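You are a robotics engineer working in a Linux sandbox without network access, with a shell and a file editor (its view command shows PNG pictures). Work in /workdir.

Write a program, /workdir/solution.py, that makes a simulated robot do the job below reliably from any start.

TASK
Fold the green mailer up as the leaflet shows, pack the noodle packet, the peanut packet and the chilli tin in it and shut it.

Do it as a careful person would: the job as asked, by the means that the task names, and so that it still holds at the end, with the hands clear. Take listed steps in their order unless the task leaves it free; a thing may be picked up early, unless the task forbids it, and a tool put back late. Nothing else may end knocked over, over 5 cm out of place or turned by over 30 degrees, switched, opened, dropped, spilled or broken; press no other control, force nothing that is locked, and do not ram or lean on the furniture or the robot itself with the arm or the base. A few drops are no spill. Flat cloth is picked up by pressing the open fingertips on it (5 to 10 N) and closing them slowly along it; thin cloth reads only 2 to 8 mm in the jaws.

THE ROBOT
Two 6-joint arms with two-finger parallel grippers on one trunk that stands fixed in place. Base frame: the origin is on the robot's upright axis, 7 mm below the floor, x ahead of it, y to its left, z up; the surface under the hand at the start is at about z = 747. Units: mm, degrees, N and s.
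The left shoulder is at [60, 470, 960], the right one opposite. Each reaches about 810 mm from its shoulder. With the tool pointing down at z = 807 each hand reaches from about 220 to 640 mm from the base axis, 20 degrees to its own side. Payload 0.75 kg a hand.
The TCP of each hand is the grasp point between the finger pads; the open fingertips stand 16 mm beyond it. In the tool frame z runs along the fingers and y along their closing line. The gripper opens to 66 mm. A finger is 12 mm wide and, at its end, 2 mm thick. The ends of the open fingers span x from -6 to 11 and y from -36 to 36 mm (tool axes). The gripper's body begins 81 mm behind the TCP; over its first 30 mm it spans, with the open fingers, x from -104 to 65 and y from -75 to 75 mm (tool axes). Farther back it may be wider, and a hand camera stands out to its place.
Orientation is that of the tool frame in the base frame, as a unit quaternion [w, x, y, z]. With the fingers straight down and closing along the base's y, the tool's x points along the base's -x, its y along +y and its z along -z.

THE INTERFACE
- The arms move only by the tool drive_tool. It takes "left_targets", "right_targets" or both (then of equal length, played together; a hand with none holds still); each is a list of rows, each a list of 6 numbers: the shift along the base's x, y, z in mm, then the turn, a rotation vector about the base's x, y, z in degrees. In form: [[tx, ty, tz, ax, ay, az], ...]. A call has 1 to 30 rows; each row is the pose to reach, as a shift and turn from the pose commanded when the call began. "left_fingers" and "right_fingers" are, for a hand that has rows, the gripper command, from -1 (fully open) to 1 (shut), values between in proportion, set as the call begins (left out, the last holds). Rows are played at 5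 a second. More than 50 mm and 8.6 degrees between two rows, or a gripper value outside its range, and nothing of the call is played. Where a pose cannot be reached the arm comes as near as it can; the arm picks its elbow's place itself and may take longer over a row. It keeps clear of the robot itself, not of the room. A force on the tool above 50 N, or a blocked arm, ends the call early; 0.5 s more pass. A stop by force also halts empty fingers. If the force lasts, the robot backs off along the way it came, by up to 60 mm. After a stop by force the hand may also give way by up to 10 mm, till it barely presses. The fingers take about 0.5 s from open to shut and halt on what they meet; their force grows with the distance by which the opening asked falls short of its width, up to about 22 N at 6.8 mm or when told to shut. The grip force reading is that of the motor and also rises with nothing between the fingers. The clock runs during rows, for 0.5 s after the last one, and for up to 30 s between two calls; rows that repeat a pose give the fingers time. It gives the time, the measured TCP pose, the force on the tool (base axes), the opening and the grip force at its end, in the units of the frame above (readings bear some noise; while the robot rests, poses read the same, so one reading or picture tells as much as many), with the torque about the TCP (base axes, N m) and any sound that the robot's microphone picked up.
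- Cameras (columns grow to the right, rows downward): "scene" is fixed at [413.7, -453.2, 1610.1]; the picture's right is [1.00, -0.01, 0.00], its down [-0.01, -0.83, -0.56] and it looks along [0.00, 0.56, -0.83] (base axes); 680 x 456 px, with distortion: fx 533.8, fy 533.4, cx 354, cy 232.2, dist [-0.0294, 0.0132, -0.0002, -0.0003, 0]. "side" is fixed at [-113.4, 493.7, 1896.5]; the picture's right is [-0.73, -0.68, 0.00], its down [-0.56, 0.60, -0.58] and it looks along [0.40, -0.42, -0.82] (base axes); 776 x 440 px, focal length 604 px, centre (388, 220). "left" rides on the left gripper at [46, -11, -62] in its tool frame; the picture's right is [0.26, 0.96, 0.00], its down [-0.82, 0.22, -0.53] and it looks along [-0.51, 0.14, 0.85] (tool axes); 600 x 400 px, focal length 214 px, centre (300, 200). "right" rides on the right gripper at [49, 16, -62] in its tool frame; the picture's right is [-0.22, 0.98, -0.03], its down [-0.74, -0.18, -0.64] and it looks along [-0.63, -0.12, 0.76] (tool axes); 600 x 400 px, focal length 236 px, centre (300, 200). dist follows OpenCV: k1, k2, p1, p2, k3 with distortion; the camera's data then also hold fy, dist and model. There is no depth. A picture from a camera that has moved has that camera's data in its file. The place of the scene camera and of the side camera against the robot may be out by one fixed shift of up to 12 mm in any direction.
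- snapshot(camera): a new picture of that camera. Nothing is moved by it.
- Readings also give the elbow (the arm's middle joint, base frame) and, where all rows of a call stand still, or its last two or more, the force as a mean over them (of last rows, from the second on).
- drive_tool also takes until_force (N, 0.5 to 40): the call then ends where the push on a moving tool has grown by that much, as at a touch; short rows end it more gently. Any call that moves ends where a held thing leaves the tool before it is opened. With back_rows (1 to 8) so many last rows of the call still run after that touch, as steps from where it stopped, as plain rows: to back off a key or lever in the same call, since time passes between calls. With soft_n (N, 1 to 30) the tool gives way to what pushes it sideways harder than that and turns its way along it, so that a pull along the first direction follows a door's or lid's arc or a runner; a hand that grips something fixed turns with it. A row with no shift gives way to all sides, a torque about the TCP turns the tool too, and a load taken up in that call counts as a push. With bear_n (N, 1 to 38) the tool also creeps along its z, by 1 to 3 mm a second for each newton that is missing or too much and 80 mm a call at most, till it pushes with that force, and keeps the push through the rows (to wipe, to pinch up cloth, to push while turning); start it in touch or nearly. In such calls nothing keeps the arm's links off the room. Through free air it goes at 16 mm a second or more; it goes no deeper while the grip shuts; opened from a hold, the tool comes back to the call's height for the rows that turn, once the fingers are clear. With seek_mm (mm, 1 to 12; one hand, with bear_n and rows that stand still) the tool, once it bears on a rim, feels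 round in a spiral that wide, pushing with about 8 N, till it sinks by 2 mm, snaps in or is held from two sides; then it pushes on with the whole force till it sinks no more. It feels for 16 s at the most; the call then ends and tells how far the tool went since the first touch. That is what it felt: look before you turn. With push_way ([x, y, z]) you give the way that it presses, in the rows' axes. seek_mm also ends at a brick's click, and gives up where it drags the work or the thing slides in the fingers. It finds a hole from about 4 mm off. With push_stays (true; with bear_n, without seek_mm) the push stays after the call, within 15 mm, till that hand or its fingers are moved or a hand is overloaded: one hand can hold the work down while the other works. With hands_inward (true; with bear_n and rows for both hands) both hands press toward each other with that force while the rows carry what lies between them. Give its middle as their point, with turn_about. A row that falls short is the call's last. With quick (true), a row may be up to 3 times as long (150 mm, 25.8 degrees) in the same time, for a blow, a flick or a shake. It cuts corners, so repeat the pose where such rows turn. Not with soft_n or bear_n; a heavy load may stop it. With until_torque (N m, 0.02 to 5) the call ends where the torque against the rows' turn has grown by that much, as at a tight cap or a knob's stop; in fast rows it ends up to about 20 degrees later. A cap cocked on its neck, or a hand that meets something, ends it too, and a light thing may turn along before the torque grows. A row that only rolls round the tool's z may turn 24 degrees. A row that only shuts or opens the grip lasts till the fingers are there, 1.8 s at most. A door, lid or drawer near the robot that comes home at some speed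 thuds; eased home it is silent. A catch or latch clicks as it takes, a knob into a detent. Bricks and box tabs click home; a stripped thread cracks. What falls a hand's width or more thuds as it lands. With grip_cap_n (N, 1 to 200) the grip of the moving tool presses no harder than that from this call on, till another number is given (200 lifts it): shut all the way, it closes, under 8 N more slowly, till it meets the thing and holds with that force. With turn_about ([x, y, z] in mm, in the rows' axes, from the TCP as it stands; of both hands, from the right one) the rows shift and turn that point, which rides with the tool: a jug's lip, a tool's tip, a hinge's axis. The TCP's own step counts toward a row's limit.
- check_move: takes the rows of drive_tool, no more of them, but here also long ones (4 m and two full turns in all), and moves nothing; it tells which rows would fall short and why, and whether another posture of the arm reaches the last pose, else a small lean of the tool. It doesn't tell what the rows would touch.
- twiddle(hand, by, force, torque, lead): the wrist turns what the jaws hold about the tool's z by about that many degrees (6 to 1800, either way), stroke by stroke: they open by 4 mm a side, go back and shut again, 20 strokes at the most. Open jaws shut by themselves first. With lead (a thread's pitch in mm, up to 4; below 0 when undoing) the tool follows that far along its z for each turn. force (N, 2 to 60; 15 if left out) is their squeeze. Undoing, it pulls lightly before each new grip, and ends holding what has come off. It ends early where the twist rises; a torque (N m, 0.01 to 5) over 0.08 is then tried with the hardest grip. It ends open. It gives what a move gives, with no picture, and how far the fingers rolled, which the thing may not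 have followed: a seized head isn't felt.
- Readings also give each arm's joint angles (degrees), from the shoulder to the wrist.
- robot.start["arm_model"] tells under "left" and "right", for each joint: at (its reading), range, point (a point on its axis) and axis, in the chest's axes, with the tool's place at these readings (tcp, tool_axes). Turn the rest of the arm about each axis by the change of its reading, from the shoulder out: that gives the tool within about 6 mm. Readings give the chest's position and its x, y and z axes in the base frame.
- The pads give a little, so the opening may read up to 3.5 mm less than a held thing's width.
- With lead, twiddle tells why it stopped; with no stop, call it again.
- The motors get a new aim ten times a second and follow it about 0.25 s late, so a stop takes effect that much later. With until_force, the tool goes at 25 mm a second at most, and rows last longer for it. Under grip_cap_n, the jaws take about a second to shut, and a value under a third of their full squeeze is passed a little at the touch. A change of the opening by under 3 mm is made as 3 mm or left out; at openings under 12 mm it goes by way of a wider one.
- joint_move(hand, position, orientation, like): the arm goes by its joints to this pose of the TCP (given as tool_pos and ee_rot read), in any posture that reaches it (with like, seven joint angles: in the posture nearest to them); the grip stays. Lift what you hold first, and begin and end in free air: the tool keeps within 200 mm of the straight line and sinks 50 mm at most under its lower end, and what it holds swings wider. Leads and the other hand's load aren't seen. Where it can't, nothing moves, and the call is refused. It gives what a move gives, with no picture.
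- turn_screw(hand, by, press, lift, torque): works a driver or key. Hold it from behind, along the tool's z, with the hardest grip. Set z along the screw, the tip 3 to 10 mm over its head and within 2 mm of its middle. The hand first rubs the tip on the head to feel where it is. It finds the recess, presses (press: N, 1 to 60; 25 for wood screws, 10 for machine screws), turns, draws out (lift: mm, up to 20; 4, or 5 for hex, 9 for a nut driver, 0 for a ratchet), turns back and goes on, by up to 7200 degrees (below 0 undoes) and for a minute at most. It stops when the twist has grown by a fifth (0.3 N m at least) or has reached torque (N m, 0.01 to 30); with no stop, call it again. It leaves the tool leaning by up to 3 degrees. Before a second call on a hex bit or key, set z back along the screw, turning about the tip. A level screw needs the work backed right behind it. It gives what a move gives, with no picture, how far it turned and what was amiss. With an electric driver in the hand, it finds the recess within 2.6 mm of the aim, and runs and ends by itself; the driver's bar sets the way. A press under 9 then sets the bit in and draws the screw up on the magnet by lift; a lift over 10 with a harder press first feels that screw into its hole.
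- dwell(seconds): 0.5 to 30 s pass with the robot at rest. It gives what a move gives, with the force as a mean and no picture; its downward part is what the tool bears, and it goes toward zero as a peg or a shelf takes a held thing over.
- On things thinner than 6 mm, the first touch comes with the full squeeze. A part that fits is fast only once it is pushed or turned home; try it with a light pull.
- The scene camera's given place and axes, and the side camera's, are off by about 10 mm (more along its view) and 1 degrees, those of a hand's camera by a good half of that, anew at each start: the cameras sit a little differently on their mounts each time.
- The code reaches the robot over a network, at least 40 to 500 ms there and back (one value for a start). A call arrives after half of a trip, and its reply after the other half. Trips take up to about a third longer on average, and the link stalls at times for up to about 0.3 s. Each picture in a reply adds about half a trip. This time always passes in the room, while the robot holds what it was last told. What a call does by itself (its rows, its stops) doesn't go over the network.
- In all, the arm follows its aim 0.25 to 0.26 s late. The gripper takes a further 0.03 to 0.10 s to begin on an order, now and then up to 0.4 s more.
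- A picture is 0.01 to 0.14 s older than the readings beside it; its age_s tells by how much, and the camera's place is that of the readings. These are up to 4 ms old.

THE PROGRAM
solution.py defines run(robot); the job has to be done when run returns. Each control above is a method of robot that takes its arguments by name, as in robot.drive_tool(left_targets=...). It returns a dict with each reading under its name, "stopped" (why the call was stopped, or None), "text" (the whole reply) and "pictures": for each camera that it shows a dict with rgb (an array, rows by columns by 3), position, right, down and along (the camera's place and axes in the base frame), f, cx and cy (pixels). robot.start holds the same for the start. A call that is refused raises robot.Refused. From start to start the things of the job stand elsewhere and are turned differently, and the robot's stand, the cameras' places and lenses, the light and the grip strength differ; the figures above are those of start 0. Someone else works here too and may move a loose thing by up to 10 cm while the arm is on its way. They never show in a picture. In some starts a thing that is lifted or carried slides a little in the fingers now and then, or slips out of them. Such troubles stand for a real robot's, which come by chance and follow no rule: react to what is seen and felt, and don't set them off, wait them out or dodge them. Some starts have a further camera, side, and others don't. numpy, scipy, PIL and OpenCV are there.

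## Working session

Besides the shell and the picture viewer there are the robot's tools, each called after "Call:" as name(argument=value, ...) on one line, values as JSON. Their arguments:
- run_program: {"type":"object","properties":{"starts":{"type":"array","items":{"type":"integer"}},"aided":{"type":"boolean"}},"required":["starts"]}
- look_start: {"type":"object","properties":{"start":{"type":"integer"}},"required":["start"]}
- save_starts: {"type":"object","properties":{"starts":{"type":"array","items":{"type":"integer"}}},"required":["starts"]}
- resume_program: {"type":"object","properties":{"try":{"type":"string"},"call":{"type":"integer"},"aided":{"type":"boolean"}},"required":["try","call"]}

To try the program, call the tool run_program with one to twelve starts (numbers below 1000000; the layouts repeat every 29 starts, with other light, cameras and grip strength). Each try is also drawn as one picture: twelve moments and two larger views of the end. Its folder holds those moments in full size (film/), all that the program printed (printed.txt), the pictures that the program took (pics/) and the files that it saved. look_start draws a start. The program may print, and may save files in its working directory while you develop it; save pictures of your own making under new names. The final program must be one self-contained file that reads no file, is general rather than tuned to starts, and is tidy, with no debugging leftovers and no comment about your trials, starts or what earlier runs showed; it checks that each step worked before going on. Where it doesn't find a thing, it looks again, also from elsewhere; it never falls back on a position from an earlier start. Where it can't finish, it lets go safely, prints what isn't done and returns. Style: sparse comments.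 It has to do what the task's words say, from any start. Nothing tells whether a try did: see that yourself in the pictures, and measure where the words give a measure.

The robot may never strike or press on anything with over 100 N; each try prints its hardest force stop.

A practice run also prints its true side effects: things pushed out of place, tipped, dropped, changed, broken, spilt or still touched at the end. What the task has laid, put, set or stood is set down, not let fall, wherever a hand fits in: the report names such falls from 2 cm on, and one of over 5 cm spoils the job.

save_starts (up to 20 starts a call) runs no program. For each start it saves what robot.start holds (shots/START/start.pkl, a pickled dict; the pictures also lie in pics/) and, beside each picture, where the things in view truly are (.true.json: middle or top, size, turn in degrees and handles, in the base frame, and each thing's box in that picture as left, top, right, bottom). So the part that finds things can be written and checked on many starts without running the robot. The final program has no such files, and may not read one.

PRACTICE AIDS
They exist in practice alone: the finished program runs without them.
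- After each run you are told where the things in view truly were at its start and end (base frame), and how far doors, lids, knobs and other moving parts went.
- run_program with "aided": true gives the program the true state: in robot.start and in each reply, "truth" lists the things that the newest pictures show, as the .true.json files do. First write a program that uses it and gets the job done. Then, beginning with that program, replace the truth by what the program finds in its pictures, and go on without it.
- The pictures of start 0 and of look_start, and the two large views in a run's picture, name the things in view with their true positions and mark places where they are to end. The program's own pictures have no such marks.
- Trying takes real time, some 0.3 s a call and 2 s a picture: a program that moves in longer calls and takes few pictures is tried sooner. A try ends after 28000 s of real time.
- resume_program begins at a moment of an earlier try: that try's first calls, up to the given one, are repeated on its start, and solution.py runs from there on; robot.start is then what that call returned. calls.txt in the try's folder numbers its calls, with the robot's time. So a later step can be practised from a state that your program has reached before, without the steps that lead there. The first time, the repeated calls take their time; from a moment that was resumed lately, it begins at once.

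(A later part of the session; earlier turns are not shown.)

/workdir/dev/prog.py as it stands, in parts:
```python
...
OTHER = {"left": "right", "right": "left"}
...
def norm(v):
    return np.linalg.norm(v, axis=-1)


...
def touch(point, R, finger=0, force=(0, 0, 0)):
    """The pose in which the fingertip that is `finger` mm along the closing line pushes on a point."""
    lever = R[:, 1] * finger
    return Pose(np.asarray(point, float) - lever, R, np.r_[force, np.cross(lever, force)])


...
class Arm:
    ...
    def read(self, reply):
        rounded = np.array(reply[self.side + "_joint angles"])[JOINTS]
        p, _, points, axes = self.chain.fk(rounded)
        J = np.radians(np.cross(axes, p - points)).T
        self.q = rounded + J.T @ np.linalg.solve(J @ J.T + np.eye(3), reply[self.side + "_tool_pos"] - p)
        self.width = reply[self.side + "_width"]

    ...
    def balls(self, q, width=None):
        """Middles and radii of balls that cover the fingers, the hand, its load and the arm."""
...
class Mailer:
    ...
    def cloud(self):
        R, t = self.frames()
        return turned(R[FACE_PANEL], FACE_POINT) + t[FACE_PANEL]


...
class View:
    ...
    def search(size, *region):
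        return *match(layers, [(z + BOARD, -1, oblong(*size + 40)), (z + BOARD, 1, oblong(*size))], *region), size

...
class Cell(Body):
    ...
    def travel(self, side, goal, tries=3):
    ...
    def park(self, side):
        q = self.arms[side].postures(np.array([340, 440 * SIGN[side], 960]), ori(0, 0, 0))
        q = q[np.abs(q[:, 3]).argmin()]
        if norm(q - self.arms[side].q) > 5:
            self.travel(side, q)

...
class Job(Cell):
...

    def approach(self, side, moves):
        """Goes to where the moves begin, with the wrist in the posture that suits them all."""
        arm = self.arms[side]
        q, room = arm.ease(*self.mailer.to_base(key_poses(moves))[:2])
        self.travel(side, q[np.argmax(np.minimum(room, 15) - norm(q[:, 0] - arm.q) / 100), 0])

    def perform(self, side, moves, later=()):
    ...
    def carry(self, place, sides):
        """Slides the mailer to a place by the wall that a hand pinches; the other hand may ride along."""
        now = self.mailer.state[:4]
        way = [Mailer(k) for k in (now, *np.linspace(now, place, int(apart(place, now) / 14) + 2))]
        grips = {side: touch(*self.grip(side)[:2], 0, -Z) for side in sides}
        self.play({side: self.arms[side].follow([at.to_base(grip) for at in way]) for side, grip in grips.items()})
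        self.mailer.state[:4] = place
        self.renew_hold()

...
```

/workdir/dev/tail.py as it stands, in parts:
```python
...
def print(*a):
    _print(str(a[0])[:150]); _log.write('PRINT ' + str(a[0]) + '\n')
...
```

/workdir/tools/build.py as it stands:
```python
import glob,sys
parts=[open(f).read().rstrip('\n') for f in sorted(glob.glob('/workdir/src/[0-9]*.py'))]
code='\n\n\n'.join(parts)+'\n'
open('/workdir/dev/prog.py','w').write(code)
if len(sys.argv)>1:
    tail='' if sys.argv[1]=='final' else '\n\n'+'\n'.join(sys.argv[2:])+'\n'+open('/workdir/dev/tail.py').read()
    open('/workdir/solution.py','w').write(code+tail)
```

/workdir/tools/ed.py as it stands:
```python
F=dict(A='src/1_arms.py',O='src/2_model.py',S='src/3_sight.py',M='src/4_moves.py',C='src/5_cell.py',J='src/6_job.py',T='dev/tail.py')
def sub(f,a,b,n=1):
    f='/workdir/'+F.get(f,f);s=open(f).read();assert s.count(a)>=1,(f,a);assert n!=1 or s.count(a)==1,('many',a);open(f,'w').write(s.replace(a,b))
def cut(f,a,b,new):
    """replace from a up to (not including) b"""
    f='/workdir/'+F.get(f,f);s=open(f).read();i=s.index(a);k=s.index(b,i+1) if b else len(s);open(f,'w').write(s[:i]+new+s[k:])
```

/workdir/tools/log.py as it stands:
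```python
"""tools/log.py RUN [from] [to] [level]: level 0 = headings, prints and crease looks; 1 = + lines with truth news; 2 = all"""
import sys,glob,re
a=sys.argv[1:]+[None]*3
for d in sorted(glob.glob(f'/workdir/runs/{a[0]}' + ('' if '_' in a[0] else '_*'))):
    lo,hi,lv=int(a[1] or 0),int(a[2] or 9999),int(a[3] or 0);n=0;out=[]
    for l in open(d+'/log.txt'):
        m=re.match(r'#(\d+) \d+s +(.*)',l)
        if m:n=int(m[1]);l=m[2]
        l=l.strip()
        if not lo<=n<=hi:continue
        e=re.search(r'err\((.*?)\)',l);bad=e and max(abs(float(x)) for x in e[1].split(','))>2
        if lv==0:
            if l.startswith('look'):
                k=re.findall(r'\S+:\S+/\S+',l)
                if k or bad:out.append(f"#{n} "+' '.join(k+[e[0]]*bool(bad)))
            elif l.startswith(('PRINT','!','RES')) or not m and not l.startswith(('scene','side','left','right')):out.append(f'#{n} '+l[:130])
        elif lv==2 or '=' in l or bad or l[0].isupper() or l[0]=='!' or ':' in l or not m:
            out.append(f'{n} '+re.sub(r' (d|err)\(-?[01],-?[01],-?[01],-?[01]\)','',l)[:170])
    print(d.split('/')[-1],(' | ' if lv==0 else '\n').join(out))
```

```bash
cd /workdir && cat > /tmp/e.py <<'EOF'
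import sys;sys.path.insert(0,'tools')
from ed import *
sub('J','''    def approach(self, side, moves):''','''    def give_way(self, side, points, sizes=0):
        """Parks an idle arm that is near the points."""
        middles, radii = self.arms[side].balls(self.arms[side].q)
        if self.holder != side and (np.min(norm(points[..., None, :] - middles) - radii, -1) - sizes).min() < 12:
            self.park(side)

    def approach(self, side, moves):''')
sub('J','''        self.travel(side, q[np.argmax(np.minimum(room, 15) - norm(q[:, 0] - arm.q) / 100), 0])
''','''        q = q[np.argmax(np.minimum(room, 15) - norm(q[:, 0] - arm.q) / 100)]
        self.give_way(OTHER[side], *arm.balls(q))
        self.travel(side, q[0])
''')
sub('J','''        grips = {side: touch(''','''        if len(sides) == 1:
            self.give_way(OTHER[self.holder], np.array([at.cloud() for at in way]))
        grips = {side: touch(''')
EOF
python3 /tmp/e.py && python3 tools/build.py dev && time python3 tools/dry.py 13 23 28 0
```

```text
13 / 2>398,-193,-0 / 10>425,-188,10 / 10>370,-227,8 10>392,-207,7 10>407,-218,19 / 10>362,-168,-18(0:j1-1 card:boar2) 10>371,-177,-16 20>372,-113,-13 / / 10>400,-67,-33 / 10>382,-60,-7 / / | 621s 98h cpu54
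23 / 3>397,-190,5(card:boar5) 2>400,-191,9 / / 10>351,-235,6 10>372,-205,-0 10>386,-214,34 10>413,-199,19 / 10>337,-175,-13(0:j1-1) 10>352,-184,-14 20>350,-123,-12 / / 10>389,-76,-37 [c l-10 t-0] / 10>361,-70,-8 / / | 674s 127h cpu69
28 / 4>400,-182,-2(card:boar2) 1>406,-186,2(card:boar3) -(card:boar3) / 10>459,-198,12 / 10>422,-192,6(card:boar5) -(card:boar5) -(card:boar5) -(card:boar5) -(card:boar5) 10>456,-165,33 <folding the left back ear: the left arm has no free way> 10>459,-163,29 / 10>429,-86,20 10>441,-79,29 20>427,-73,12 / / 10>428,-62,-23 / 10>412,-66,-3 / 10>405,-98,-9 / | 698s 120h cpu74
0 / / 10>388,-100,-4 / 10>387,-113,-2 / / / 10>375,-58,-15 / 10>373,-65,-8 / / | 580s 94h cpu34
real	2m9.996s
user	3m49.465s
sys	0m1.619s
```

Call:
run_program(starts=[1,9,14,5,13,28], aided=true)

```text
start 1: the program ran to its end; ended at 567 s after 345 calls; force stops 0; side effects: none; picture: runs/137_start1/film.png
truly, at the start (base frame, mm): green mailer middle [324.0, -142.0, 749.0], turned -89.0 degrees; noodle packet middle [339.0, 163.0, 764.0], turned 76.0 degrees; green mailer inside top [328.0, -142.0, 751.0], turned -89.0 degrees; peanut packet middle [436.0, 159.0, 763.0], turned 75.0 degrees; chilli tin middle [524.0, 128.0, 764.0], turned -170.0 degrees; green mailer left inner wall middle [322.0, 52.0, 749.0], turned to 0.0 degrees (shut 90.0, open 0.0); small goods board middle [426.0, 148.0, 752.0], turned -108.0 degrees; green mailer left wall top middle [322.0, 18.0, 749.0], turned to 0.0 degrees (shut 90.0, open 0.0); green mailer front wall middle [236.0, -143.0, 749.0], turned to 0.0 degrees (shut 90.0, open 0.0); green mailer left outer wall middle [323.0, -17.0, 749.0], turned to -0.0 degrees (shut 90.0, open 0.0);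 green mailer back wall middle [412.0, -141.0, 749.0], turned to -0.0 degrees (shut 90.0, open 0.0); green mailer right outer wall middle [325.0, -267.0, 749.0], turned to -0.0 degrees (shut 90.0, open 0.0); green mailer left back ear middle [410.0, -26.0, 749.0], turned to 0.0 degrees (shut 90.0, open 0.0); green mailer right front ear middle [238.0, -258.0, 749.0], turned to -0.0 degrees (shut 90.0, open 0.0); green mailer right back ear middle [412.0, -256.0, 749.0], turned to 0.0 degrees (shut 90.0, open 0.0); green mailer left front ear middle [236.0, -28.0, 749.0], turned to -0.0 degrees (shut 90.0, open 0.0)
truly, at the end (base frame, mm): green mailer middle [336.0, -153.0, 749.0], turned -97.0 degrees; noodle packet middle [339.0, 163.0, 764.0], turned 76.0 degrees; green mailer inside top [340.0, -153.0, 751.0], turned -97.0 degrees; peanut packet middle [436.0, 159.0, 763.0], turned 75.0 degrees; chilli tin middle [524.0, 128.0, 764.0], turned -170.0 degrees; green mailer right lid wing middle [381.0, -264.0, 868.0], turned to -1.7 degrees (shut 90.0, open 0.0); green mailer right inner wall middle [313.0, -346.0, 750.0], turned to 0.2 degrees (shut 90.0, open 0.0); green mailer right wall top middle [317.0, -312.0, 750.0], turned to 0.3 degrees (shut 90.0, open 0.0); green mailer right back ear middle [357.0, -245.0, 780.0], turned to 92.5 degrees (shut 90.0, open 0.0); green mailer right outer wall middle [321.0, -277.0, 750.0], turned to 0.0 degrees (shut 90.0, open 0.0); green mailer right front ear middle [293.0, -237.0, 781.0], turned to 91.5 degrees (shut 90.0, open 0.0); napkin middle [515.0, 369.0, 764.0], its own corners [[545.0, 412.0, 767.0], [609.0, 290.0, 757.0], [462.0, 310.0, 749.0], [418.0, 452.0, 749.0]], 25% lying open; green mailer tuck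 flap middle [394.0, -160.0, 950.0], turned to -0.0 degrees (shut 90.0, open 0.0); green mailer lid middle [393.0, -160.0, 867.0], turned to -0.7 degrees (shut 90.0, open 0.0); green mailer back wall middle [392.0, -160.0, 781.0], turned to 89.9 degrees (shut 90.0, open 0.0); green mailer front wall middle [279.0, -146.0, 781.0], turned to 87.8 degrees (shut 90.0, open 0.0)
truly, parts that move: green mailer left inner wall turns from 90 (shut) to 0 (open) degrees: 0 at the start, 0 to 111.2 on the way, 87.2 at the end; green mailer left wall top turns from 90 (shut) to 0 (open) degrees: 0 at the start, 0 to 96.5 on the way, 92.2 at the end; green mailer front wall turns from 90 (shut) to 0 (open) degrees: 0 at the start, 0 to 150.4 on the way, 87.8 at the end; green mailer left outer wall turns from 90 (shut) to 0 (open) degrees: -0 at the start, -0.1 to 90.5 on the way, 89.6 at the end; green mailer back wall turns from 90 (shut) to 0 (open) degrees: -0 at the start, -0 to 90.8 on the way, 89.9 at the end; green mailer right outer wall turns from 90 (shut) to 0 (open) degrees: -0 at the start, -0.2 to 12.3 on the way, 0 at the end; green mailer left back ear turns from 90 (shut) to 0 (open) degrees: 0 at the start, -28.8 to 172 on the way, 89.5 at the end; green mailer right front ear turns from 90 (shut) to 0 (open) degrees: -0 at the start, -33.2 to 172 on the way, 91.5 at the end
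locking the left side: the right hand was held off its way
locking the left side: the right hand was held off its way
locking the left side: the right hand was held off its way
STUCK step 4: the left side does not lock
marks 0:0 1:50 2:117 3:161 4:272 sim 567 real 1004

start 9: the program ran to its end; ended at 977 s after 557 calls; force stops 0; side effects: none; picture: runs/137_start9/film.png
truly, at the start (base frame, mm): green mailer middle [350.0, -169.0, 741.0], turned -113.0 degrees; noodle packet middle [324.0, 170.0, 757.0], turned 108.0 degrees; green mailer inside top [354.0, -171.0, 743.0], turned -113.0 degrees; peanut packet middle [416.0, 168.0, 756.0], turned -6.0 degrees; chilli tin middle [494.0, 169.0, 756.0], turned 104.0 degrees; green mailer front wall middle [269.0, -135.0, 741.0], turned to 0.0 degrees (shut 90.0, open 0.0); green mailer left front ear middle [314.0, -29.0, 741.0], turned to -0.0 degrees (shut 90.0, open 0.0); green mailer left outer wall middle [398.0, -54.0, 741.0], turned to -0.0 degrees (shut 90.0, open 0.0); green mailer back wall middle [431.0, -203.0, 741.0], turned to -0.0 degrees (shut 90.0, open 0.0); green mailer right front ear middle [225.0, -241.0, 741.0], turned to -0.0 degrees (shut 90.0, open 0.0); green mailer right outer wall middle [301.0, -284.0, 741.0], turned to -0.0 degrees (shut 90.0, open 0.0); green mailer left wall top middle [412.0, -22.0, 741.0], turned to 0.0 degrees (shut 90.0, open 0.0); green mailer left back ear middle [474.0, -97.0, 741.0], turned to 0.0 degrees (shut 90.0, open 0.0); green mailer right wall top middle [288.0, -316.0, 741.0], turned to 0.0 degrees (shut 90.0, open 0.0); green mailer right back ear middle [385.0, -309.0, 741.0], turned to 0.0 degrees (shut 90.0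, open 0.0); green mailer left inner wall middle [425.0, 10.0, 741.0], turned to 0.0 degrees (shut 90.0, open 0.0)
truly, at the end (base frame, mm): green mailer middle [393.0, -69.0, 741.0], turned -100.0 degrees; napkin middle [513.0, 380.0, 756.0], its own corners [[543.0, 425.0, 758.0], [610.0, 304.0, 749.0], [462.0, 320.0, 740.0], [414.0, 461.0, 740.0]], 25% lying open; green mailer right lid wing middle [377.0, -147.0, 818.0], turned to 96.1 degrees (shut 90.0, open 0.0); green mailer right outer wall middle [378.0, -161.0, 773.0], turned to 89.6 degrees (shut 90.0, open 0.0); small goods board middle [417.0, 183.0, 743.0], turned -88.0 degrees; green mailer tuck flap middle [332.0, -59.0, 864.0], turned to 43.9 degrees (shut 90.0, open 0.0); green mailer lid middle [404.0, -71.0, 836.0], turned to 53.4 degrees (shut 90.0, open 0.0); green mailer back wall middle [448.0, -78.0, 773.0], turned to 91.1 degrees (shut 90.0, open 0.0); green mailer front wall middle [338.0, -60.0, 772.0], turned to 90.7 degrees (shut 90.0, open 0.0)
truly, parts that move: green mailer front wall turns from 90 (shut) to 0 (open) degrees: 0 at the start, 0 to 148.2 on the way, 90.7 at the end; green mailer left front ear turns from 90 (shut) to 0 (open) degrees: -0 at the start, -29.4 to 172 on the way, 89.5 at the end; green mailer left outer wall turns from 90 (shut) to 0 (open) degrees: -0 at the start, -0.1 to 90.5 on the way, 89.6 at the end; green mailer back wall turns from 90 (shut) to 0 (open) degrees: -0 at the start, -0 to 91.2 on the way, 91.1 at the end; green mailer right front ear turns from 90 (shut) to 0 (open) degrees: -0 at the start, -23.3 to 172 on the way, 89.5 at the end; green mailer right outer wall turns from 90 (shut) to 0 (open) degrees: -0 at the start, -0.7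 to 90.4 on the way, 89.6 at the end; green mailer left wall top turns from 90 (shut) to 0 (open) degrees: 0 at the start, 0 to 98.2 on the way, 88.5 at the end; green mailer left back ear turns from 90 (shut) to 0 (open) degrees: 0 at the start, -18.6 to 172 on the way, 89.5 at the end
folding the right wing: the fingers lost their hold
folding the left back ear: row 15 (row 15: the arm can't take that pose from this posture; short by 6.0 mm and 2.0 degrees)
STUCK step 8: the lid does not stay shut
marks 0:0 1:53 2:131 3:170 4:270 5:318 6:362 7:438 8:497 sim 977 real 1767

start 14: the program ran to its end; ended at 541 s after 313 calls; force stops 0; side effects: none; picture: runs/137_start14/film.png
truly, at the start (base frame, mm): green mailer middle [352.0, -160.0, 734.0], turned -104.0 degrees; noodle packet middle [402.0, 180.0, 750.0], turned 64.0 degrees; green mailer inside top [356.0, -161.0, 736.0], turned -104.0 degrees; peanut packet middle [482.0, 199.0, 750.0], turned -122.0 degrees; chilli tin middle [599.0, 160.0, 750.0], turned 137.0 degrees; green mailer front wall middle [267.0, -138.0, 734.0], turned to 0.0 degrees (shut 90.0, open 0.0); green mailer left front ear middle [297.0, -27.0, 734.0], turned to -0.0 degrees (shut 90.0, open 0.0); green mailer left outer wall middle [383.0, -39.0, 734.0], turned to -0.0 degrees (shut 90.0, open 0.0); green mailer back wall middle [437.0, -182.0, 734.0], turned to -0.0 degrees (shut 90.0, open 0.0); green mailer left wall top middle [392.0, -5.0, 734.0], turned to 0.0 degrees (shut 90.0, open 0.0); green mailer left back ear middle [465.0, -70.0, 734.0], turned to 0.0 degrees (shut 90.0, open 0.0); green mailer right front ear middle [239.0, -250.0, 734.0], turned to -0.0 degrees (shut 90.0, open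 0.0); green mailer right outer wall middle [321.0, -281.0, 734.0], turned to -0.0 degrees (shut 90.0, open 0.0); green mailer left inner wall middle [400.0, 28.0, 734.0], turned to 0.0 degrees (shut 90.0, open 0.0); small goods board middle [487.0, 184.0, 737.0], turned -98.0 degrees; green mailer right back ear middle [407.0, -293.0, 734.0], turned to 0.0 degrees (shut 90.0, open 0.0)
truly, at the end (base frame, mm): green mailer middle [345.0, -114.0, 735.0], turned -84.0 degrees; noodle packet middle [402.0, 180.0, 750.0], turned 64.0 degrees; green mailer inside top [349.0, -114.0, 736.0], turned -84.0 degrees; peanut packet middle [482.0, 199.0, 750.0], turned -122.0 degrees; chilli tin middle [599.0, 160.0, 750.0], turned 137.0 degrees; green mailer right lid wing middle [413.0, -212.0, 853.0], turned to 17.2 degrees (shut 90.0, open 0.0); green mailer right inner wall middle [364.0, -308.0, 735.0], turned to 0.1 degrees (shut 90.0, open 0.0); green mailer right wall top middle [361.0, -274.0, 735.0], turned to 0.1 degrees (shut 90.0, open 0.0); green mailer right front ear middle [322.0, -208.0, 766.0], turned to 88.5 degrees (shut 90.0, open 0.0); green mailer right outer wall middle [357.0, -239.0, 735.0], turned to -0.0 degrees (shut 90.0, open 0.0); green mailer right back ear middle [386.0, -200.0, 765.0], turned to 92.4 degrees (shut 90.0, open 0.0); green mailer tuck flap middle [421.0, -107.0, 934.0], turned to 0.0 degrees (shut 90.0, open 0.0); green mailer lid middle [410.0, -108.0, 852.0], turned to -6.0 degrees (shut 90.0, open 0.0); small goods board middle [487.0, 184.0, 737.0], turned -98.0 degrees; green mailer front wall middle [288.0, -120.0, 766.0], turned to 88.0 degrees (shut 90.0, open 0.0); green mailer back wall middle [402.0, -109.0, 766.0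], turned to 88.7 degrees (shut 90.0, open 0.0)
truly, parts that move: green mailer front wall turns from 90 (shut) to 0 (open) degrees: 0 at the start, 0 to 150.8 on the way, 88 at the end; green mailer left front ear turns from 90 (shut) to 0 (open) degrees: -0 at the start, -36.7 to 172 on the way, 89.5 at the end; green mailer left outer wall turns from 90 (shut) to 0 (open) degrees: -0 at the start, -0.1 to 90.5 on the way, 89.5 at the end; green mailer back wall turns from 90 (shut) to 0 (open) degrees: -0 at the start, -0 to 89.6 on the way, 88.7 at the end; green mailer left wall top turns from 90 (shut) to 0 (open) degrees: 0 at the start, 0 to 97 on the way, 87.7 at the end; green mailer left back ear turns from 90 (shut) to 0 (open) degrees: 0 at the start, -27.9 to 172 on the way, 89.5 at the end; green mailer right front ear turns from 90 (shut) to 0 (open) degrees: -0 at the start, -35.4 to 172 on the way, 88.5 at the end; green mailer right outer wall turns from 90 (shut) to 0 (open) degrees: -0 at the start, -0.5 to 11.2 on the way, -0 at the end
folding the right wing: the fingers lost their hold
locking the left side: the right hand was held off its way
locking the left side: the right hand was held off its way
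locking the left side: the right hand was held off its way
STUCK step 4: the left side does not lock
marks 0:0 1:54 2:120 3:155 4:242 sim 541 real 925

start 5: the program ran to its end; ended at 642 s after 502 calls; force stops 1, the hardest at 50 N; side effects: none; picture: runs/137_start5/film.png
truly, at the start (base frame, mm): green mailer middle [383.0, -274.0, 749.0], turned -59.0 degrees; noodle packet middle [352.0, 73.0, 764.0], turned -56.0 degrees; green mailer inside top [386.0, -272.0, 750.0], turned -59.0 degrees; peanut packet middle [461.0, 92.0, 763.0], turned -143.0 degrees; chilli tin middle [570.0, 63.0, 764.0], turned -34.0 degrees; green mailer right back ear middle [516.0, -329.0, 749.0], turned to 0.0 degrees (shut 90.0, open 0.0); green mailer back wall middle [459.0, -229.0, 749.0], turned to -0.0 degrees (shut 90.0, open 0.0); green mailer right outer wall middle [447.0, -381.0, 749.0], turned to -0.0 degrees (shut 90.0, open 0.0); green mailer right wall top middle [464.0, -411.0, 749.0], turned to 0.0 degrees (shut 90.0, open 0.0); green mailer right lid wing middle [587.0, -275.0, 749.0], turned to 0.0 degrees (shut 90.0, open 0.0); small goods board middle [470.0, 64.0, 751.0], turned -107.0 degrees; green mailer lid middle [533.0, -185.0, 749.0], turned to -0.0 degrees (shut 90.0, open 0.0); green mailer right inner wall middle [482.0, -441.0, 749.0], turned to 0.0 degrees (shut 90.0, open 0.0); green mailer right front ear middle [367.0, -417.0, 749.0], turned to -0.0 degrees (shut 90.0, open 0.0); green mailer front wall middle [307.0, -318.0, 749.0], turned to 0.0 degrees (shut 90.0, open 0.0); green mailer left back ear middle [399.0, -131.0, 749.0], turned to 0.0 degrees (shut 90.0, open 0.0)
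truly, at the end (base frame, mm): green mailer middle [339.0, -257.0, 749.0], turned -93.0 degrees; noodle packet middle [356.0, 101.0, 764.0], turned -61.0 degrees; green mailer inside top [343.0, -257.0, 750.0], turned -93.0 degrees; peanut packet middle [467.0, 110.0, 763.0], turned -148.0 degrees; chilli tin middle [572.0, 71.0, 764.0], turned -39.0 degrees; green mailer right lid wing middle [408.0, -365.0, 866.0], turned to 4.9 degrees (shut 90.0, open 0.0); green mailer tuck flap middle [428.0, -261.0, 947.0], turned to -0.0 degrees (shut 90.0, open 0.0); green mailer right back ear middle [371.0, -350.0, 782.0], turned to 86.0 degrees (shut 90.0, open 0.0); green mailer right front ear middle [295.0, -348.0, 784.0], turned to 83.1 degrees (shut 90.0, open 0.0); green mailer lid middle [414.0, -260.0, 865.0], turned to -0.2 degrees (shut 90.0, open 0.0); green mailer right inner wall middle [330.0, -451.0, 749.0], turned to 0.0 degrees (shut 90.0, open 0.0); green mailer right wall top middle [332.0, -416.0, 749.0], turned to 0.3 degrees (shut 90.0, open 0.0); green mailer right outer wall middle [333.0, -382.0, 749.0], turned to 0.0 degrees (shut 90.0, open 0.0); green mailer back wall middle [400.0, -259.0, 780.0], turned to 80.8 degrees (shut 90.0, open 0.0); green mailer front wall middle [275.0, -254.0, 779.0], turned to 76.3 degrees (shut 90.0, open 0.0); green mailer left lid wing middle [418.0, -155.0, 865.0], turned to 1.0 degrees (shut 90.0, open 0.0)
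truly, parts that move: green mailer right back ear turns from 90 (shut) to 0 (open) degrees: 0 at the start, -19.8 to 172 on the way, 86 at the end; green mailer back wall turns from 90 (shut) to 0 (open) degrees: -0 at the start, -0 to 88.8 on the way, 80.8 at the end; green mailer right outer wall turns from 90 (shut) to 0 (open) degrees: -0 at the start, -0.3 to 5.8 on the way, 0 at the end; green mailer right wall top turns from 90 (shut) to 0 (open) degrees: 0 at the start, 0 to 0.4 on the way, 0.3 at the end; green mailer right lid wing turns from 90 (shut) to 0 (open) degrees: 0 at the start, -7.9 to 61.6 on the way, 4.9 at the end; green mailer lid turns from 90 (shut) to 0 (open) degrees: -0 at the start, -7.1 to 2.5 on the way, -0.2 at the end; green mailer right inner wall turns from 90 (shut) to 0 (open) degrees: 0 at the start, 0 to 0 on the way, 0 at the end; green mailer right front ear turns from 90 (shut) to 0 (open) degrees: -0 at the start, -41.9 to 172 on the way, 83.1 at the end
folding the right wing: the fingers lost their hold
folding the left back ear: the right hand does not reach [ 387. -315.  754.]
locking the left side: the side does not lie on the finger
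locking the left side: the side does not lie on the finger
locking the left side: the side does not lie on the finger
STUCK step 4: the left side does not lock
marks 0:0 1:49 2:167 3:204 4:343 sim 642 real 1298

start 13: the program ran to its end; ended at 129 s after 83 calls; force stops 4, the hardest at 66 N; side effects: none; picture: runs/137_start13/film.png
truly, at the start (base frame, mm): green mailer middle [422.0, -213.0, 745.0], turned -123.0 degrees; noodle packet middle [393.0, 122.0, 761.0], turned 150.0 degrees; green mailer inside top [425.0, -215.0, 747.0], turned -123.0 degrees; peanut packet middle [482.0, 99.0, 761.0], turned 68.0 degrees; chilli tin middle [546.0, 89.0, 760.0], turned 112.0 degrees; green mailer front wall middle [348.0, -165.0, 745.0], turned to 0.0 degrees (shut 90.0, open 0.0); green mailer right front ear middle [286.0, -262.0, 745.0], turned to -0.0 degrees (shut 90.0, open 0.0); green mailer right outer wall middle [354.0, -318.0, 745.0], turned to -0.0 degrees (shut 90.0, open 0.0); small goods board middle [474.0, 115.0, 748.0], turned -97.0 degrees; green mailer left front ear middle [411.0, -69.0, 745.0], turned to -0.0 degrees (shut 90.0, open 0.0); green mailer right wall top middle [335.0, -347.0, 745.0], turned to 0.0 degrees (shut 90.0, open 0.0); green mailer back wall middle [496.0, -261.0, 745.0], turned to -0.0 degrees (shut 90.0, open 0.0); green mailer right back ear middle [432.0, -356.0, 745.0], turned to 0.0 degrees (shut 90.0, open 0.0); green mailer right inner wall middle [316.0, -376.0, 745.0], turned to 0.0 degrees (shut 90.0, open 0.0); green mailer left outer wall middle [490.0, -108.0, 745.0], turned to -0.0 degrees (shut 90.0, open 0.0); green mailer left inner wall middle [527.0, -50.0, 745.0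], turned to 0.0 degrees (shut 90.0, open 0.0)
truly, at the end (base frame, mm): green mailer middle [419.0, -209.0, 746.0], turned -122.0 degrees; noodle packet middle [393.0, 122.0, 761.0], turned 150.0 degrees; green mailer inside top [423.0, -211.0, 747.0], turned -122.0 degrees; peanut packet middle [482.0, 99.0, 761.0], turned 68.0 degrees; chilli tin middle [546.0, 89.0, 760.0], turned 112.0 degrees; green mailer right inner wall middle [315.0, -373.0, 746.0], turned to 0.0 degrees (shut 90.0, open 0.0); green mailer right wall top middle [334.0, -344.0, 746.0], turned to 0.0 degrees (shut 90.0, open 0.0); green mailer right back ear middle [431.0, -353.0, 746.0], turned to 0.0 degrees (shut 90.0, open 0.0); green mailer right outer wall middle [352.0, -315.0, 746.0], turned to 0.0 degrees (shut 90.0, open 0.0); green mailer right lid wing middle [511.0, -392.0, 746.0], turned to 0.0 degrees (shut 90.0, open 0.0); green mailer right front ear middle [285.0, -260.0, 746.0], turned to 0.0 degrees (shut 90.0, open 0.0); green mailer back wall middle [494.0, -256.0, 746.0], turned to 0.0 degrees (shut 90.0, open 0.0); green mailer lid middle [567.0, -303.0, 746.0], turned to 0.0 degrees (shut 90.0, open 0.0); green mailer front wall middle [345.0, -162.0, 745.0], turned to 0.0 degrees (shut 90.0, open 0.0); green mailer tuck flap middle [637.0, -347.0, 746.0], turned to -0.0 degrees (shut 90.0, open 0.0); napkin middle [642.0, 290.0, 760.0], its own corners [[677.0, 329.0, 763.0], [727.0, 201.0, 753.0], [583.0, 237.0, 745.0], [555.0, 384.0, 745.0]], 25% lying open
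truly, parts that move: green mailer front wall turns from 90 (shut) to 0 (open) degrees: 0 at the start, 0 to 0 on the way, 0 at the end; green mailer right front ear turns from 90 (shut) to 0 (open) degrees: -0 at the start, -0 to -0 on the way, 0 at the end; green mailer right outer wall turns from 90 (shut) to 0 (open) degrees: -0 at the start, -0 to -0 on the way, 0 at the end; green mailer left front ear turns from 90 (shut) to 0 (open) degrees: -0 at the start, -0 to -0 on the way, 0 at the end; green mailer right wall top turns from 90 (shut) to 0 (open) degrees: 0 at the start, 0 to 0 on the way, 0 at the end; green mailer back wall turns from 90 (shut) to 0 (open) degrees: -0 at the start, -0 to -0 on the way, 0 at the end; green mailer right back ear turns from 90 (shut) to 0 (open) degrees: 0 at the start, 0 to 0 on the way, 0 at the end; green mailer right inner wall turns from 90 (shut) to 0 (open) degrees: 0 at the start, 0 to 0 on the way, 0 at the end
folding the right wing: stopped in row 14 (right hand): the force on the tool passed its limit at 56 N (the readings are from after the stop); the com
folding the right wing: stopped in row 14 (right hand): the force on the tool passed its limit at 66 N (the readings are from after the stop); the com
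folding the right wing: stopped in row 14 (right hand): the force on the tool passed its limit at 57 N (the readings are from after the stop); the com
folding the right wing: stopped in row 14 (right hand): the force on the tool passed its limit at 57 N (the readings are from after the stop); the com
STUCK step 1: the right wing does not stay folded
marks 0:0 1:49 sim 129 real 133

start 28: the program ran to its end; ended at 1023 s after 583 calls; force stops 0; side effects: none; picture: runs/137_start28/film.png
truly, at the start (base frame, mm): green mailer middle [452.0, -203.0, 747.0], turned -127.0 degrees; noodle packet middle [480.0, 137.0, 762.0], turned -133.0 degrees; green mailer inside top [455.0, -205.0, 748.0], turned -127.0 degrees; peanut packet middle [571.0, 129.0, 761.0], turned -131.0 degrees; chilli tin middle [640.0, 174.0, 762.0], turned 149.0 degrees; green mailer right front ear middle [313.0, -243.0, 747.0], turned to -0.0 degrees (shut 90.0, open 0.0); green mailer front wall middle [381.0, -150.0, 747.0], turned to 0.0 degrees (shut 90.0, open 0.0); green mailer right outer wall middle [377.0, -303.0, 747.0], turned to -0.0 degrees (shut 90.0, open 0.0); green mailer right wall top middle [356.0, -331.0, 747.0], turned to 0.0 degrees (shut 90.0, open 0.0); green mailer right inner wall middle [336.0, -358.0, 747.0], turned to 0.0 degrees (shut 90.0, open 0.0); green mailer right back ear middle [452.0, -347.0, 747.0], turned to 0.0 degrees (shut 90.0, open 0.0); green mailer back wall middle [522.0, -255.0, 747.0], turned to -0.0 degrees (shut 90.0, open 0.0); green mailer left front ear middle [451.0, -59.0, 747.0], turned to -0.0 degrees (shut 90.0, open 0.0); green mailer left outer wall middle [526.0, -102.0, 747.0], turned to -0.0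 degrees (shut 90.0, open 0.0); green mailer left wall top middle [547.0, -74.0, 747.0], turned to 0.0 degrees (shut 90.0, open 0.0); green mailer left back ear middle [590.0, -162.0, 747.0], turned to 0.0 degrees (shut 90.0, open 0.0)
truly, at the end (base frame, mm): green mailer right wall top middle [380.0, -191.0, 810.0], turned to 82.7 degrees (shut 90.0, open 0.0); green mailer right outer wall middle [380.0, -194.0, 779.0], turned to 89.6 degrees (shut 90.0, open 0.0); green mailer right inner wall middle [381.0, -187.0, 780.0], turned to 96.6 degrees (shut 90.0, open 0.0); green mailer right lid wing middle [383.0, -181.0, 785.0], turned to 95.4 degrees (shut 90.0, open 0.0); green mailer lid middle [394.0, -102.0, 808.0], turned to 91.5 degrees (shut 90.0, open 0.0); green mailer front wall middle [338.0, -93.0, 778.0], turned to 89.5 degrees (shut 90.0, open 0.0); green mailer tuck flap middle [341.0, -94.0, 777.0], turned to 88.1 degrees (shut 90.0, open 0.0); green mailer back wall middle [449.0, -111.0, 779.0], turned to 91.0 degrees (shut 90.0, open 0.0); napkin middle [698.0, 334.0, 761.0], its own corners [[734.0, 372.0, 764.0], [780.0, 242.0, 754.0], [637.0, 283.0, 746.0], [615.0, 431.0, 746.0]], 25% lying open; small goods board middle [563.0, 141.0, 749.0], turned -74.0 degrees
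truly, parts that move: green mailer right front ear turns from 90 (shut) to 0 (open) degrees: -0 at the start, -26.5 to 172 on the way, 89.5 at the end; green mailer front wall turns from 90 (shut) to 0 (open) degrees: 0 at the start, 0 to 148.6 on the way, 89.5 at the end; green mailer right outer wall turns from 90 (shut) to 0 (open) degrees: -0 at the start, -0.6 to 90.5 on the way, 89.6 at the end; green mailer right wall top turns from 90 (shut) to 0 (open) degrees: 0 at the start, 0 to 99.1 on the way, 82.7 at the end; green mailer right inner wall turns from 90 (shut) to 0 (open) degrees: 0 at the start, 0 to 108.7 on the way, 96.6 at the end; green mailer right back ear turns from 90 (shut) to 0 (open) degrees: 0 at the start, -16.1 to 172 on the way, 89.5 at the end; green mailer back wall turns from 90 (shut) to 0 (open) degrees: -0 at the start, -0 to 91.2 on the way, 91 at the end; green mailer left front ear turns from 90 (shut) to 0 (open) degrees: -0 at the start, -37.2 to 172 on the way, 89.5 at the end
marks 0:0 1:46 2:126 3:162 4:304 5:355 6:388 7:473 8:535 9:578 sim 1023 real 1825
```

```bash
cd /workdir; python3 tools/log.py 137_start1 272 345 2 | cut -c1-130 | grep -v "^[0-9]* go" | head -60; python3 tools/log.py 137_start14 262 290 2 | cut -c1-130
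```

```text
137_start1 272 look (412,-185,749,15) Lfe:90/90
272 STEP 4 locking the left side
272 PLACE (341,-142,749,-14)
274 r(9,-93,4) e(0,0,-1) L(1,0,-29) w2 M=340,-145,749,-13,0
277 look (342,-145,749,-13) d(1,-3,0,1)
279 l(0,249,40) e(0,0,1) L(5,-4,-4) w0
280 r(5,-91,5) e(0,0,0) L(-3,-4,-14) w2 M=339,-147,769,-13,12 Router=12
281 l(1,206,39) e(1,1,1) L(3,-3,0) w0
282 r(5,-89,4) e(0,0,0) L(1,0,-18) w2 M=340,-145,749,-13,0 Linner=7 Ltop=8 Louter=18 Router=1
283 r(5,-89,4) e(0,0,0) L(2,2,-28) w2
285 look (342,-145,749,-13) Louter:24/18
286 l(7,164,83) e(4,4,-2) L(2,-4,0) w30 Louter=54
287 l(11,99,86) e(4,3,3) L(-2,1,1) w66 Linner=10 Ltop=12 Louter=90
288 l(16,74,61) e(9,5,8) L(1,-3,-1) w66 Linner=13 Ltop=55
289 l(16,75,50) e(9,4,7) L(3,-6,-3) w63 Ltop=77
290 l(13,72,45) e(7,0,8) L(4,-6,-3) w55 Linner=20 Ltop=85
291 !  stopped in row 3 (left hand): the held thing left the tool; the commanded pose is now the measured one Linner=41 Ltop=91
292 l(11,77,36) e(8,1,5) L(0,-2,-5) w41
293 l(4,82,26) e(2,2,-0) L(0,-1,-3) w31 Linner=57 Ltop=95
294 !  stopped in row 3 (left hand): the held thing left the tool; the commanded pose is now the measured one Linner=64
295 l(4,84,26) e(3,0,2) L(0,-1,-5) w22
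296 l(-4,86,23) e(-1,-4,3) L(3,-2,-2) w24 M=336,-142,750,-11,0 Lbe=90
297 l(-3,89,29) e(0,-1,-0) L(0,0,3) w14 M=337,-143,752,-11,2 Linner=101 Ltop=71
298 l(-4,89,22) e(-1,-1,2) L(-1,2,-2) w23 M=337,-143,750,-11,0 Linner=87 Ltop=81
299 l(-3,90,26) e(0,0,-3) L(-2,3,2) w8 M=337,-145,751,-11,1 Linner=111 Ltop=69 Rbe=92
300 l(-5,91,22) e(-2,0,-5) L(1,-1,-15) w9 M=336,-145,749,-10,0 Linner=104 Ltop=76
301 l(-5,91,22) e(-2,0,-5) L(0,0,-18) w9
302 l(-5,91,22) e(-2,0,-5) L(0,1,-23) w9
303 l(-5,91,22) e(-2,0,-5) L(0,1,-28) w9
304 l(-5,90,22) e(1,0,0) L(1,-2,1) w9
305 l(-5,91,21) e(-1,1,-1) L(1,-1,-2) w26 Linner=101
307 look (338,-145,749,-10) d(-4,0,0,3)
308 l(-5,92,80) e(-2,2,-6) L(-2,2,4) w26
309 l(-3,92,84) e(0,1,-2) L(1,-1,-2) w0 Ltop=78
310 ! click, click  Linner=87 Ltop=92
310 l(-5,92,79) e(-2,2,-7) L(-3,3,4) w0
311 l(-5,92,80) e(-2,2,-6) L(-3,3,4) w26
312 l(-3,90,26) e(0,0,-1) L(1,-2,-1) w26 front=87
313 l(-3,91,26) e(0,0,-1) L(1,-1,-2) w8
314 l(-3,90,26) e(0,0,-0) L(3,-4,-16) w8
315 r(12,-82,16) e(6,6,10) L(4,6,-29) w2 M=340,-145,755,-9,3 Rfe=97 Rbe=96
316 r(-6,-92,117) e(12,18,22) L(1,2,-27) w28 M=340,-146,749,-9,0 Rfe=92 Rbe=93
316 PRINT locking the left side: the right hand was held off its way
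317 l(-23,93,70) e(-2,3,-6) L(0,0,4) w66 M=336,-153,749,-7,0
318 r(-9,-101,101) e(4,4,2) L(4,6,-34) w28
324 look (338,-153,749,-7) d(1,-8,0,3) Louter:89/90 Ltop:39/92 Linner:48/87
325 r(-4,-77,122) e(13,16,22) L(4,5,-29) w28
325 PRINT locking the left side: the right hand was held off its way
326 l(-151,165,349) e(0,0,-0) L(-1,2,-0) w66
327 r(-11,-85,103) e(3,5,1) L(1,1,-30) w28
331 look (339,-153,749,-7) Louter:89/90 Ltop:41/92 Linner:46/87
332 r(3,-69,124) e(14,16,21) L(1,3,-28) w28
332 PRINT locking the left side: the right hand was held off its way
333 l(-139,106,329) e(1,0,-1) L(0,0,1) w66
334 r(-4,-77,102) e(3,5,-1) L(3,4,-30) w28
338 look (339,-153,749,-7) Louter:90/90 Ltop:46/92 Linner:40/87
338 PRINT STUCK step 4: the left side does not lock
340 r(9,-61,125) e(13,16,23) L(3,4,-28) w28
342 PRINT marks 0:0 1:50 2:117 3:161 4:272 sim 567 real 1004
137_start14 262 l(10,79,30) e(6,3,-1) L(-1,0,2) w40 Ltop=93 Linner=48
263 l(6,82,26) e(4,2,-1) L(-2,2,4) w32 Lfe=89 Ltop=96 Lbe=91 Linner=57
264 !  stopped in row 3 (left hand): the held thing left the tool; the commanded pose is now the measured one Linner=64
265 l(3,84,25) e(2,0,1) L(-1,1,2) w21
266 l(-3,87,25) e(0,-4,5) L(-4,7,3) w23 M=343,-110,735,1,0 front=86
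267 l(-3,87,30) e(0,-3,1) L(-2,4,3) w17 M=342,-110,737,1,2 Ltop=79 Linner=90
268 l(-3,88,22) e(0,-2,2) L(-4,6,5) w23 M=342,-110,735,1,0 Ltop=86 Linner=80
269 l(-3,91,25) e(0,0,-4) L(3,-5,-2) w8 M=343,-112,736,1,1 Ltop=70 Linner=110
270 l(-3,92,22) e(0,1,-5) L(0,0,-14) w9 Ltop=77 Linner=103
271 l(-3,92,22) e(0,1,-5) L(0,0,-18) w9
272 l(-3,92,22) e(0,1,-5) L(0,0,-23) w9
273 l(-3,92,22) e(0,1,-5) L(-1,1,-28) w9
274 l(-3,91,21) e(-1,-1,-0) L(0,0,1) w9
275 l(-2,92,21) e(1,1,-0) L(1,-3,-3) w26 M=343,-112,734,1,0 Linner=101
277 look (350,-111,734,2) d(-3,1,0,2)
278 l(-5,92,81) e(-2,1,-5) L(-1,2,5) w26
279 l(-4,92,83) e(-1,1,-3) L(0,0,1) w0
280 ! click, click  Ltop=86 Linner=94
280 l(-5,93,81) e(-2,3,-5) L(-1,2,2) w0
281 l(-5,92,83) e(-2,2,-3) L(1,-2,1) w26
282 l(-3,92,24) e(0,1,-3) L(-1,2,2) w26 front=88
283 l(-3,91,25) e(0,1,-2) L(-1,1,1) w9
284 l(-3,91,25) e(0,0,-0) L(-1,2,-12) w8
285 r(16,-87,17) e(9,2,11) L(10,10,-29) w2 M=348,-110,740,4,4 Ltop=89 Linner=92
286 r(6,-99,123) e(20,18,26) L(4,5,-26) w28 M=348,-110,735,4,0 Rbe=92
286 PRINT locking the left side: the right hand was held off its way
287 l(-19,92,70) e(0,2,-5) L(-2,3,5) w66 M=345,-114,735,6,0
288 r(-1,-109,103) e(6,3,3) L(12,10,-34) w28
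```

```bash
cd /workdir && python3 - <<'EOF'
import glob,re
for d in sorted(glob.glob('runs/1[0-9][0-9]_*')):
    try:L=open(d+'/log.txt').read().split('\n')
    except:continue
    last=-9
    for i,l in enumerate(L):
        if 'left the tool' in l:
            h='r' if '(left hand' in l else 'l'
            nx=[k for k in range(i,len(L)) if re.search(r's\s+(go\d+ )?'+h+r'\(',L[k])][:2]
            if nx and nx[0]!=last:
                last=nx[0];print(d[5:],l[:8],h,' || '.join(L[k][:62] for k in nx))
EOF
grep -n "^29[0-2]" runs/137_start1/calls.txt | cut -c1-400
```

```text
117_start12 #332 496 r #340 508s   r(5,-113,130) e(6,17,38) L(2,-3,-29) w34 M=391,-63 || #361 545s   go3 r(-33,-240,70) e(0,0,0) L(-2,-1,1) w34 Lbe=77
125_start12 #458 636 r #464 644s   r(6,-86,6) e(-1,-1,0) L(3,4,-27) w2 || #486 676s   r(8,-87,6) e(0,0,-0) L(0,1,-23) w2
137_start1 #291 501 r #315 539s   r(12,-82,16) e(6,6,10) L(4,6,-29) w2 M=340,-145,75 || #316 541s   r(-6,-92,117) e(12,18,22) L(1,2,-27) w28 M=340,-14
137_start14 #260 462 r #285 505s   r(16,-87,17) e(9,2,11) L(10,10,-29) w2 M=348,-110, || #286 507s   r(6,-99,123) e(20,18,26) L(4,5,-26) w28 M=348,-110
137_start28 #371 677 l #385 699s   l(-3,89,34) e(0,-1,4) L(4,-7,-7) w8 M=426,-76,749, || #386 702s   l(-21,113,130) e(7,-4,14) L(2,-5,-10) w28 M=426,-7
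290:290 499.8 s drive_tool
291:291 501.4 s drive_tool
292:292 502.2 s drive_tool
```

```bash
cd /workdir && python3 tools/log.py 137_start13 49 66 2 | cut -c1-130 | tail -n +8; python3 tools/log.py 137_start5 343 385 1 | cut -c1-130; python3 tools/log.py 137_start9 438 530 1 | cut -c1-130
```

```text
49 side -3.6 1.5 -1.6 -0.3 1.1 1.0
49 STEP 1 raising the back wall
49 CREASE right wing
49 PLACE (408,-191,746,3)
50 go1 r(262,-91,71) e(-1,1,1) L(3,2,-2) w66
51 !  stopped in row 14 (right hand): the force on the tool passed its limit at 56 N (the readings are from after the stop); the c
51 r(261,-87,1) e(0,0,0) L(0,0,0) w0
51 PRINT folding the right wing: stopped in row 14 (right hand): the force on the tool passed its limit at 56 N (the readings are 
52 r(250,-99,50) e(-2,-4,-4) L(-4,-2,5) w66
53 go1 r(-173,-62,272) e(1,0,-0) L(0,2,0) w66
57 look (420,-215,746,-34) Rwing:0/0
57 PLACE (410,-184,746,2)
58 go1 r(265,-94,71) e(1,-1,1) L(1,2,-2) w66
59 !  stopped in row 14 (right hand): the force on the tool passed its limit at 66 N (the readings are from after the stop); the c
59 r(262,-88,2) e(0,0,0) L(0,0,0) w0
59 PRINT folding the right wing: stopped in row 14 (right hand): the force on the tool passed its limit at 66 N (the readings are 
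60 r(250,-95,47) e(-2,0,-7) L(20,15,-12) w66 M=421,-211,746,-33,0
61 go1 r(-175,-98,285) e(1,0,0) L(0,-1,1) w66
65 look (419,-214,746,-33) d(-1,2,0,0) Rwing:-0/0
65 PLACE (401,-188,746,4)
66 go1 r(264,-94,70) e(0,-1,0) L(2,2,-1) w66
137_start5 343 look (368,-235,749,6) Lfe:88/91
343 STEP 4 locking the left side
343 PLACE (316,-174,749,8)
345 r(9,-102,5) e(0,0,-1) L(-9,-5,-26) w2 M=329,-189,749,6,0 Rbe=97 Rfe=97 noodle=353,86,764,-58,0 peanut=463,101,763,-146,0 chill
350 r(9,-92,4) e(0,1,-1) L(-11,-7,-19) w2 M=324,-181,749,8,0 noodle=354,90,764,-59,0 peanut=464,104,763,-146,0
355 r(7,-88,4) e(0,0,-1) L(0,0,-23) w2 M=319,-176,749,10,0
360 r(5,-87,5) e(0,0,-1) L(0,0,-27) w2 M=317,-175,749,10,0 Rbe=95 chilli=571,69,764,-37,0
363 PLACE (330,-240,749,5)
365 r(4,-83,4) e(0,0,-1) L(-5,-2,-21) w2 M=337,-228,749,2,0 Rbe=87 Rfe=87
371 r(3,-93,5) e(0,0,-0) L(6,4,-25) w1 M=337,-228,753,2,3 Rbe=85 Router=3
373 r(3,-92,5) e(0,0,0) L(-11,-6,-6) w1 M=337,-228,749,2,0 Rbe=88 Router=0
376 look (335,-229,749,2) Louter:0/0
376 PRINT locking the left side: the side does not lie on the finger
382 look (335,-229,749,2) Louter:1/0 Ltop:-29/0 Linner:31/-0
382 PLACE (310,-190,749,4)
384 r(8,-99,5) e(0,1,-1) L(-6,-5,-26) w1 M=322,-195,749,2,0
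137_start9 438 l(-2,3,116) e(0,1,-2) L(0,0,0) w55 M=355,-60,741,-12,0
438 STEP 7 folding the lid's flaps
438 CREASE left wing
447 r(2,-90,45) e(0,0,-0) L(0,1,2) w8 Rtop=89
453 l(30,63,117) e(1,0,3) L(-1,0,2) w0 Lwing=124
454 l(48,129,130) e(-1,-1,1) L(0,0,1) w0 lid=-3 Lwing=64
455 l(55,62,132) e(7,7,3) L(0,-3,-1) w40 Lwing=133
456 l(60,59,133) e(3,4,4) L(5,-6,-3) w5 M=355,-62,742,-12,0 Lwing=172
457 l(48,141,129) e(1,1,-0) L(1,-1,-1) w44 Lwing=95
461 look (363,-60,740,-12) Lwing:100/95
461 CREASE tuck
464 l(3,89,45) e(1,-1,0) L(-4,4,1) w8 Linner=93
474 r(59,-52,211) e(0,0,-1) L(-1,-1,-0) w2 lid=-0
476 r(7,-49,184) e(-6,3,-1) L(-2,-9,2) w2 M=364,-60,741,-10,0 back=91 Ltop=90 Linner=91 lid=11 tuck=57
483 look (371,-58,740,-10) d(8,2,0,2) tuck:53/56
483 CREASE right wing
483 ! refused
487 r(15,-61,117) e(2,3,3) L(3,4,-3) w0 lid=9 Rwing=130
488 r(47,-130,128) e(-2,0,-1) L(-3,-5,3) w0 Rwing=85
489 r(50,-58,128) e(2,-3,-1) L(3,7,-0) w40 Rwing=151
490 r(54,-55,130) e(-2,0,1) L(3,5,-5) w6 back=89 lid=2 Rwing=172 tuck=51
491 r(47,-140,130) e(0,0,1) L(-2,-2,-1) w44 lid=5 Rwing=96
497 look (371,-58,740,-10) Rwing:83/96
497 STEP 8 shutting the lid
511 r(26,4,145) e(-4,4,5) L(2,2,-6) w59 M=371,-58,741,-11,0 back=91 lid=20 tuck=101
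512 r(20,4,147) e(-2,4,5) L(0,-1,-2) w42 M=377,-58,741,-11,0 tuck=99
513 r(-32,3,82) e(-4,3,3) L(2,1,-1) w42 M=384,-62,741,-10,0 lid=73 tuck=75
514 r(-39,1,76) e(0,1,4) L(-1,-2,-1) w42 M=387,-63,741,-10,0 lid=83 tuck=55
515 r(-39,1,69) e(0,1,4) L(0,1,-15) w42 front=91 lid=87 tuck=29
516 r(-36,-2,163) e(3,-2,-2) L(0,3,-1) w42 M=380,-63,741,-9,0 lid=50 tuck=42
522 look (387,-62,740,-9) d(16,-3,0,2) lid:50/50 tuck:42/42
522 ! refused
523 ? right hand out of reach, approached as far as the arm can: row 14 (row 14: the arm would meet the robot's body; short by 5.0
```

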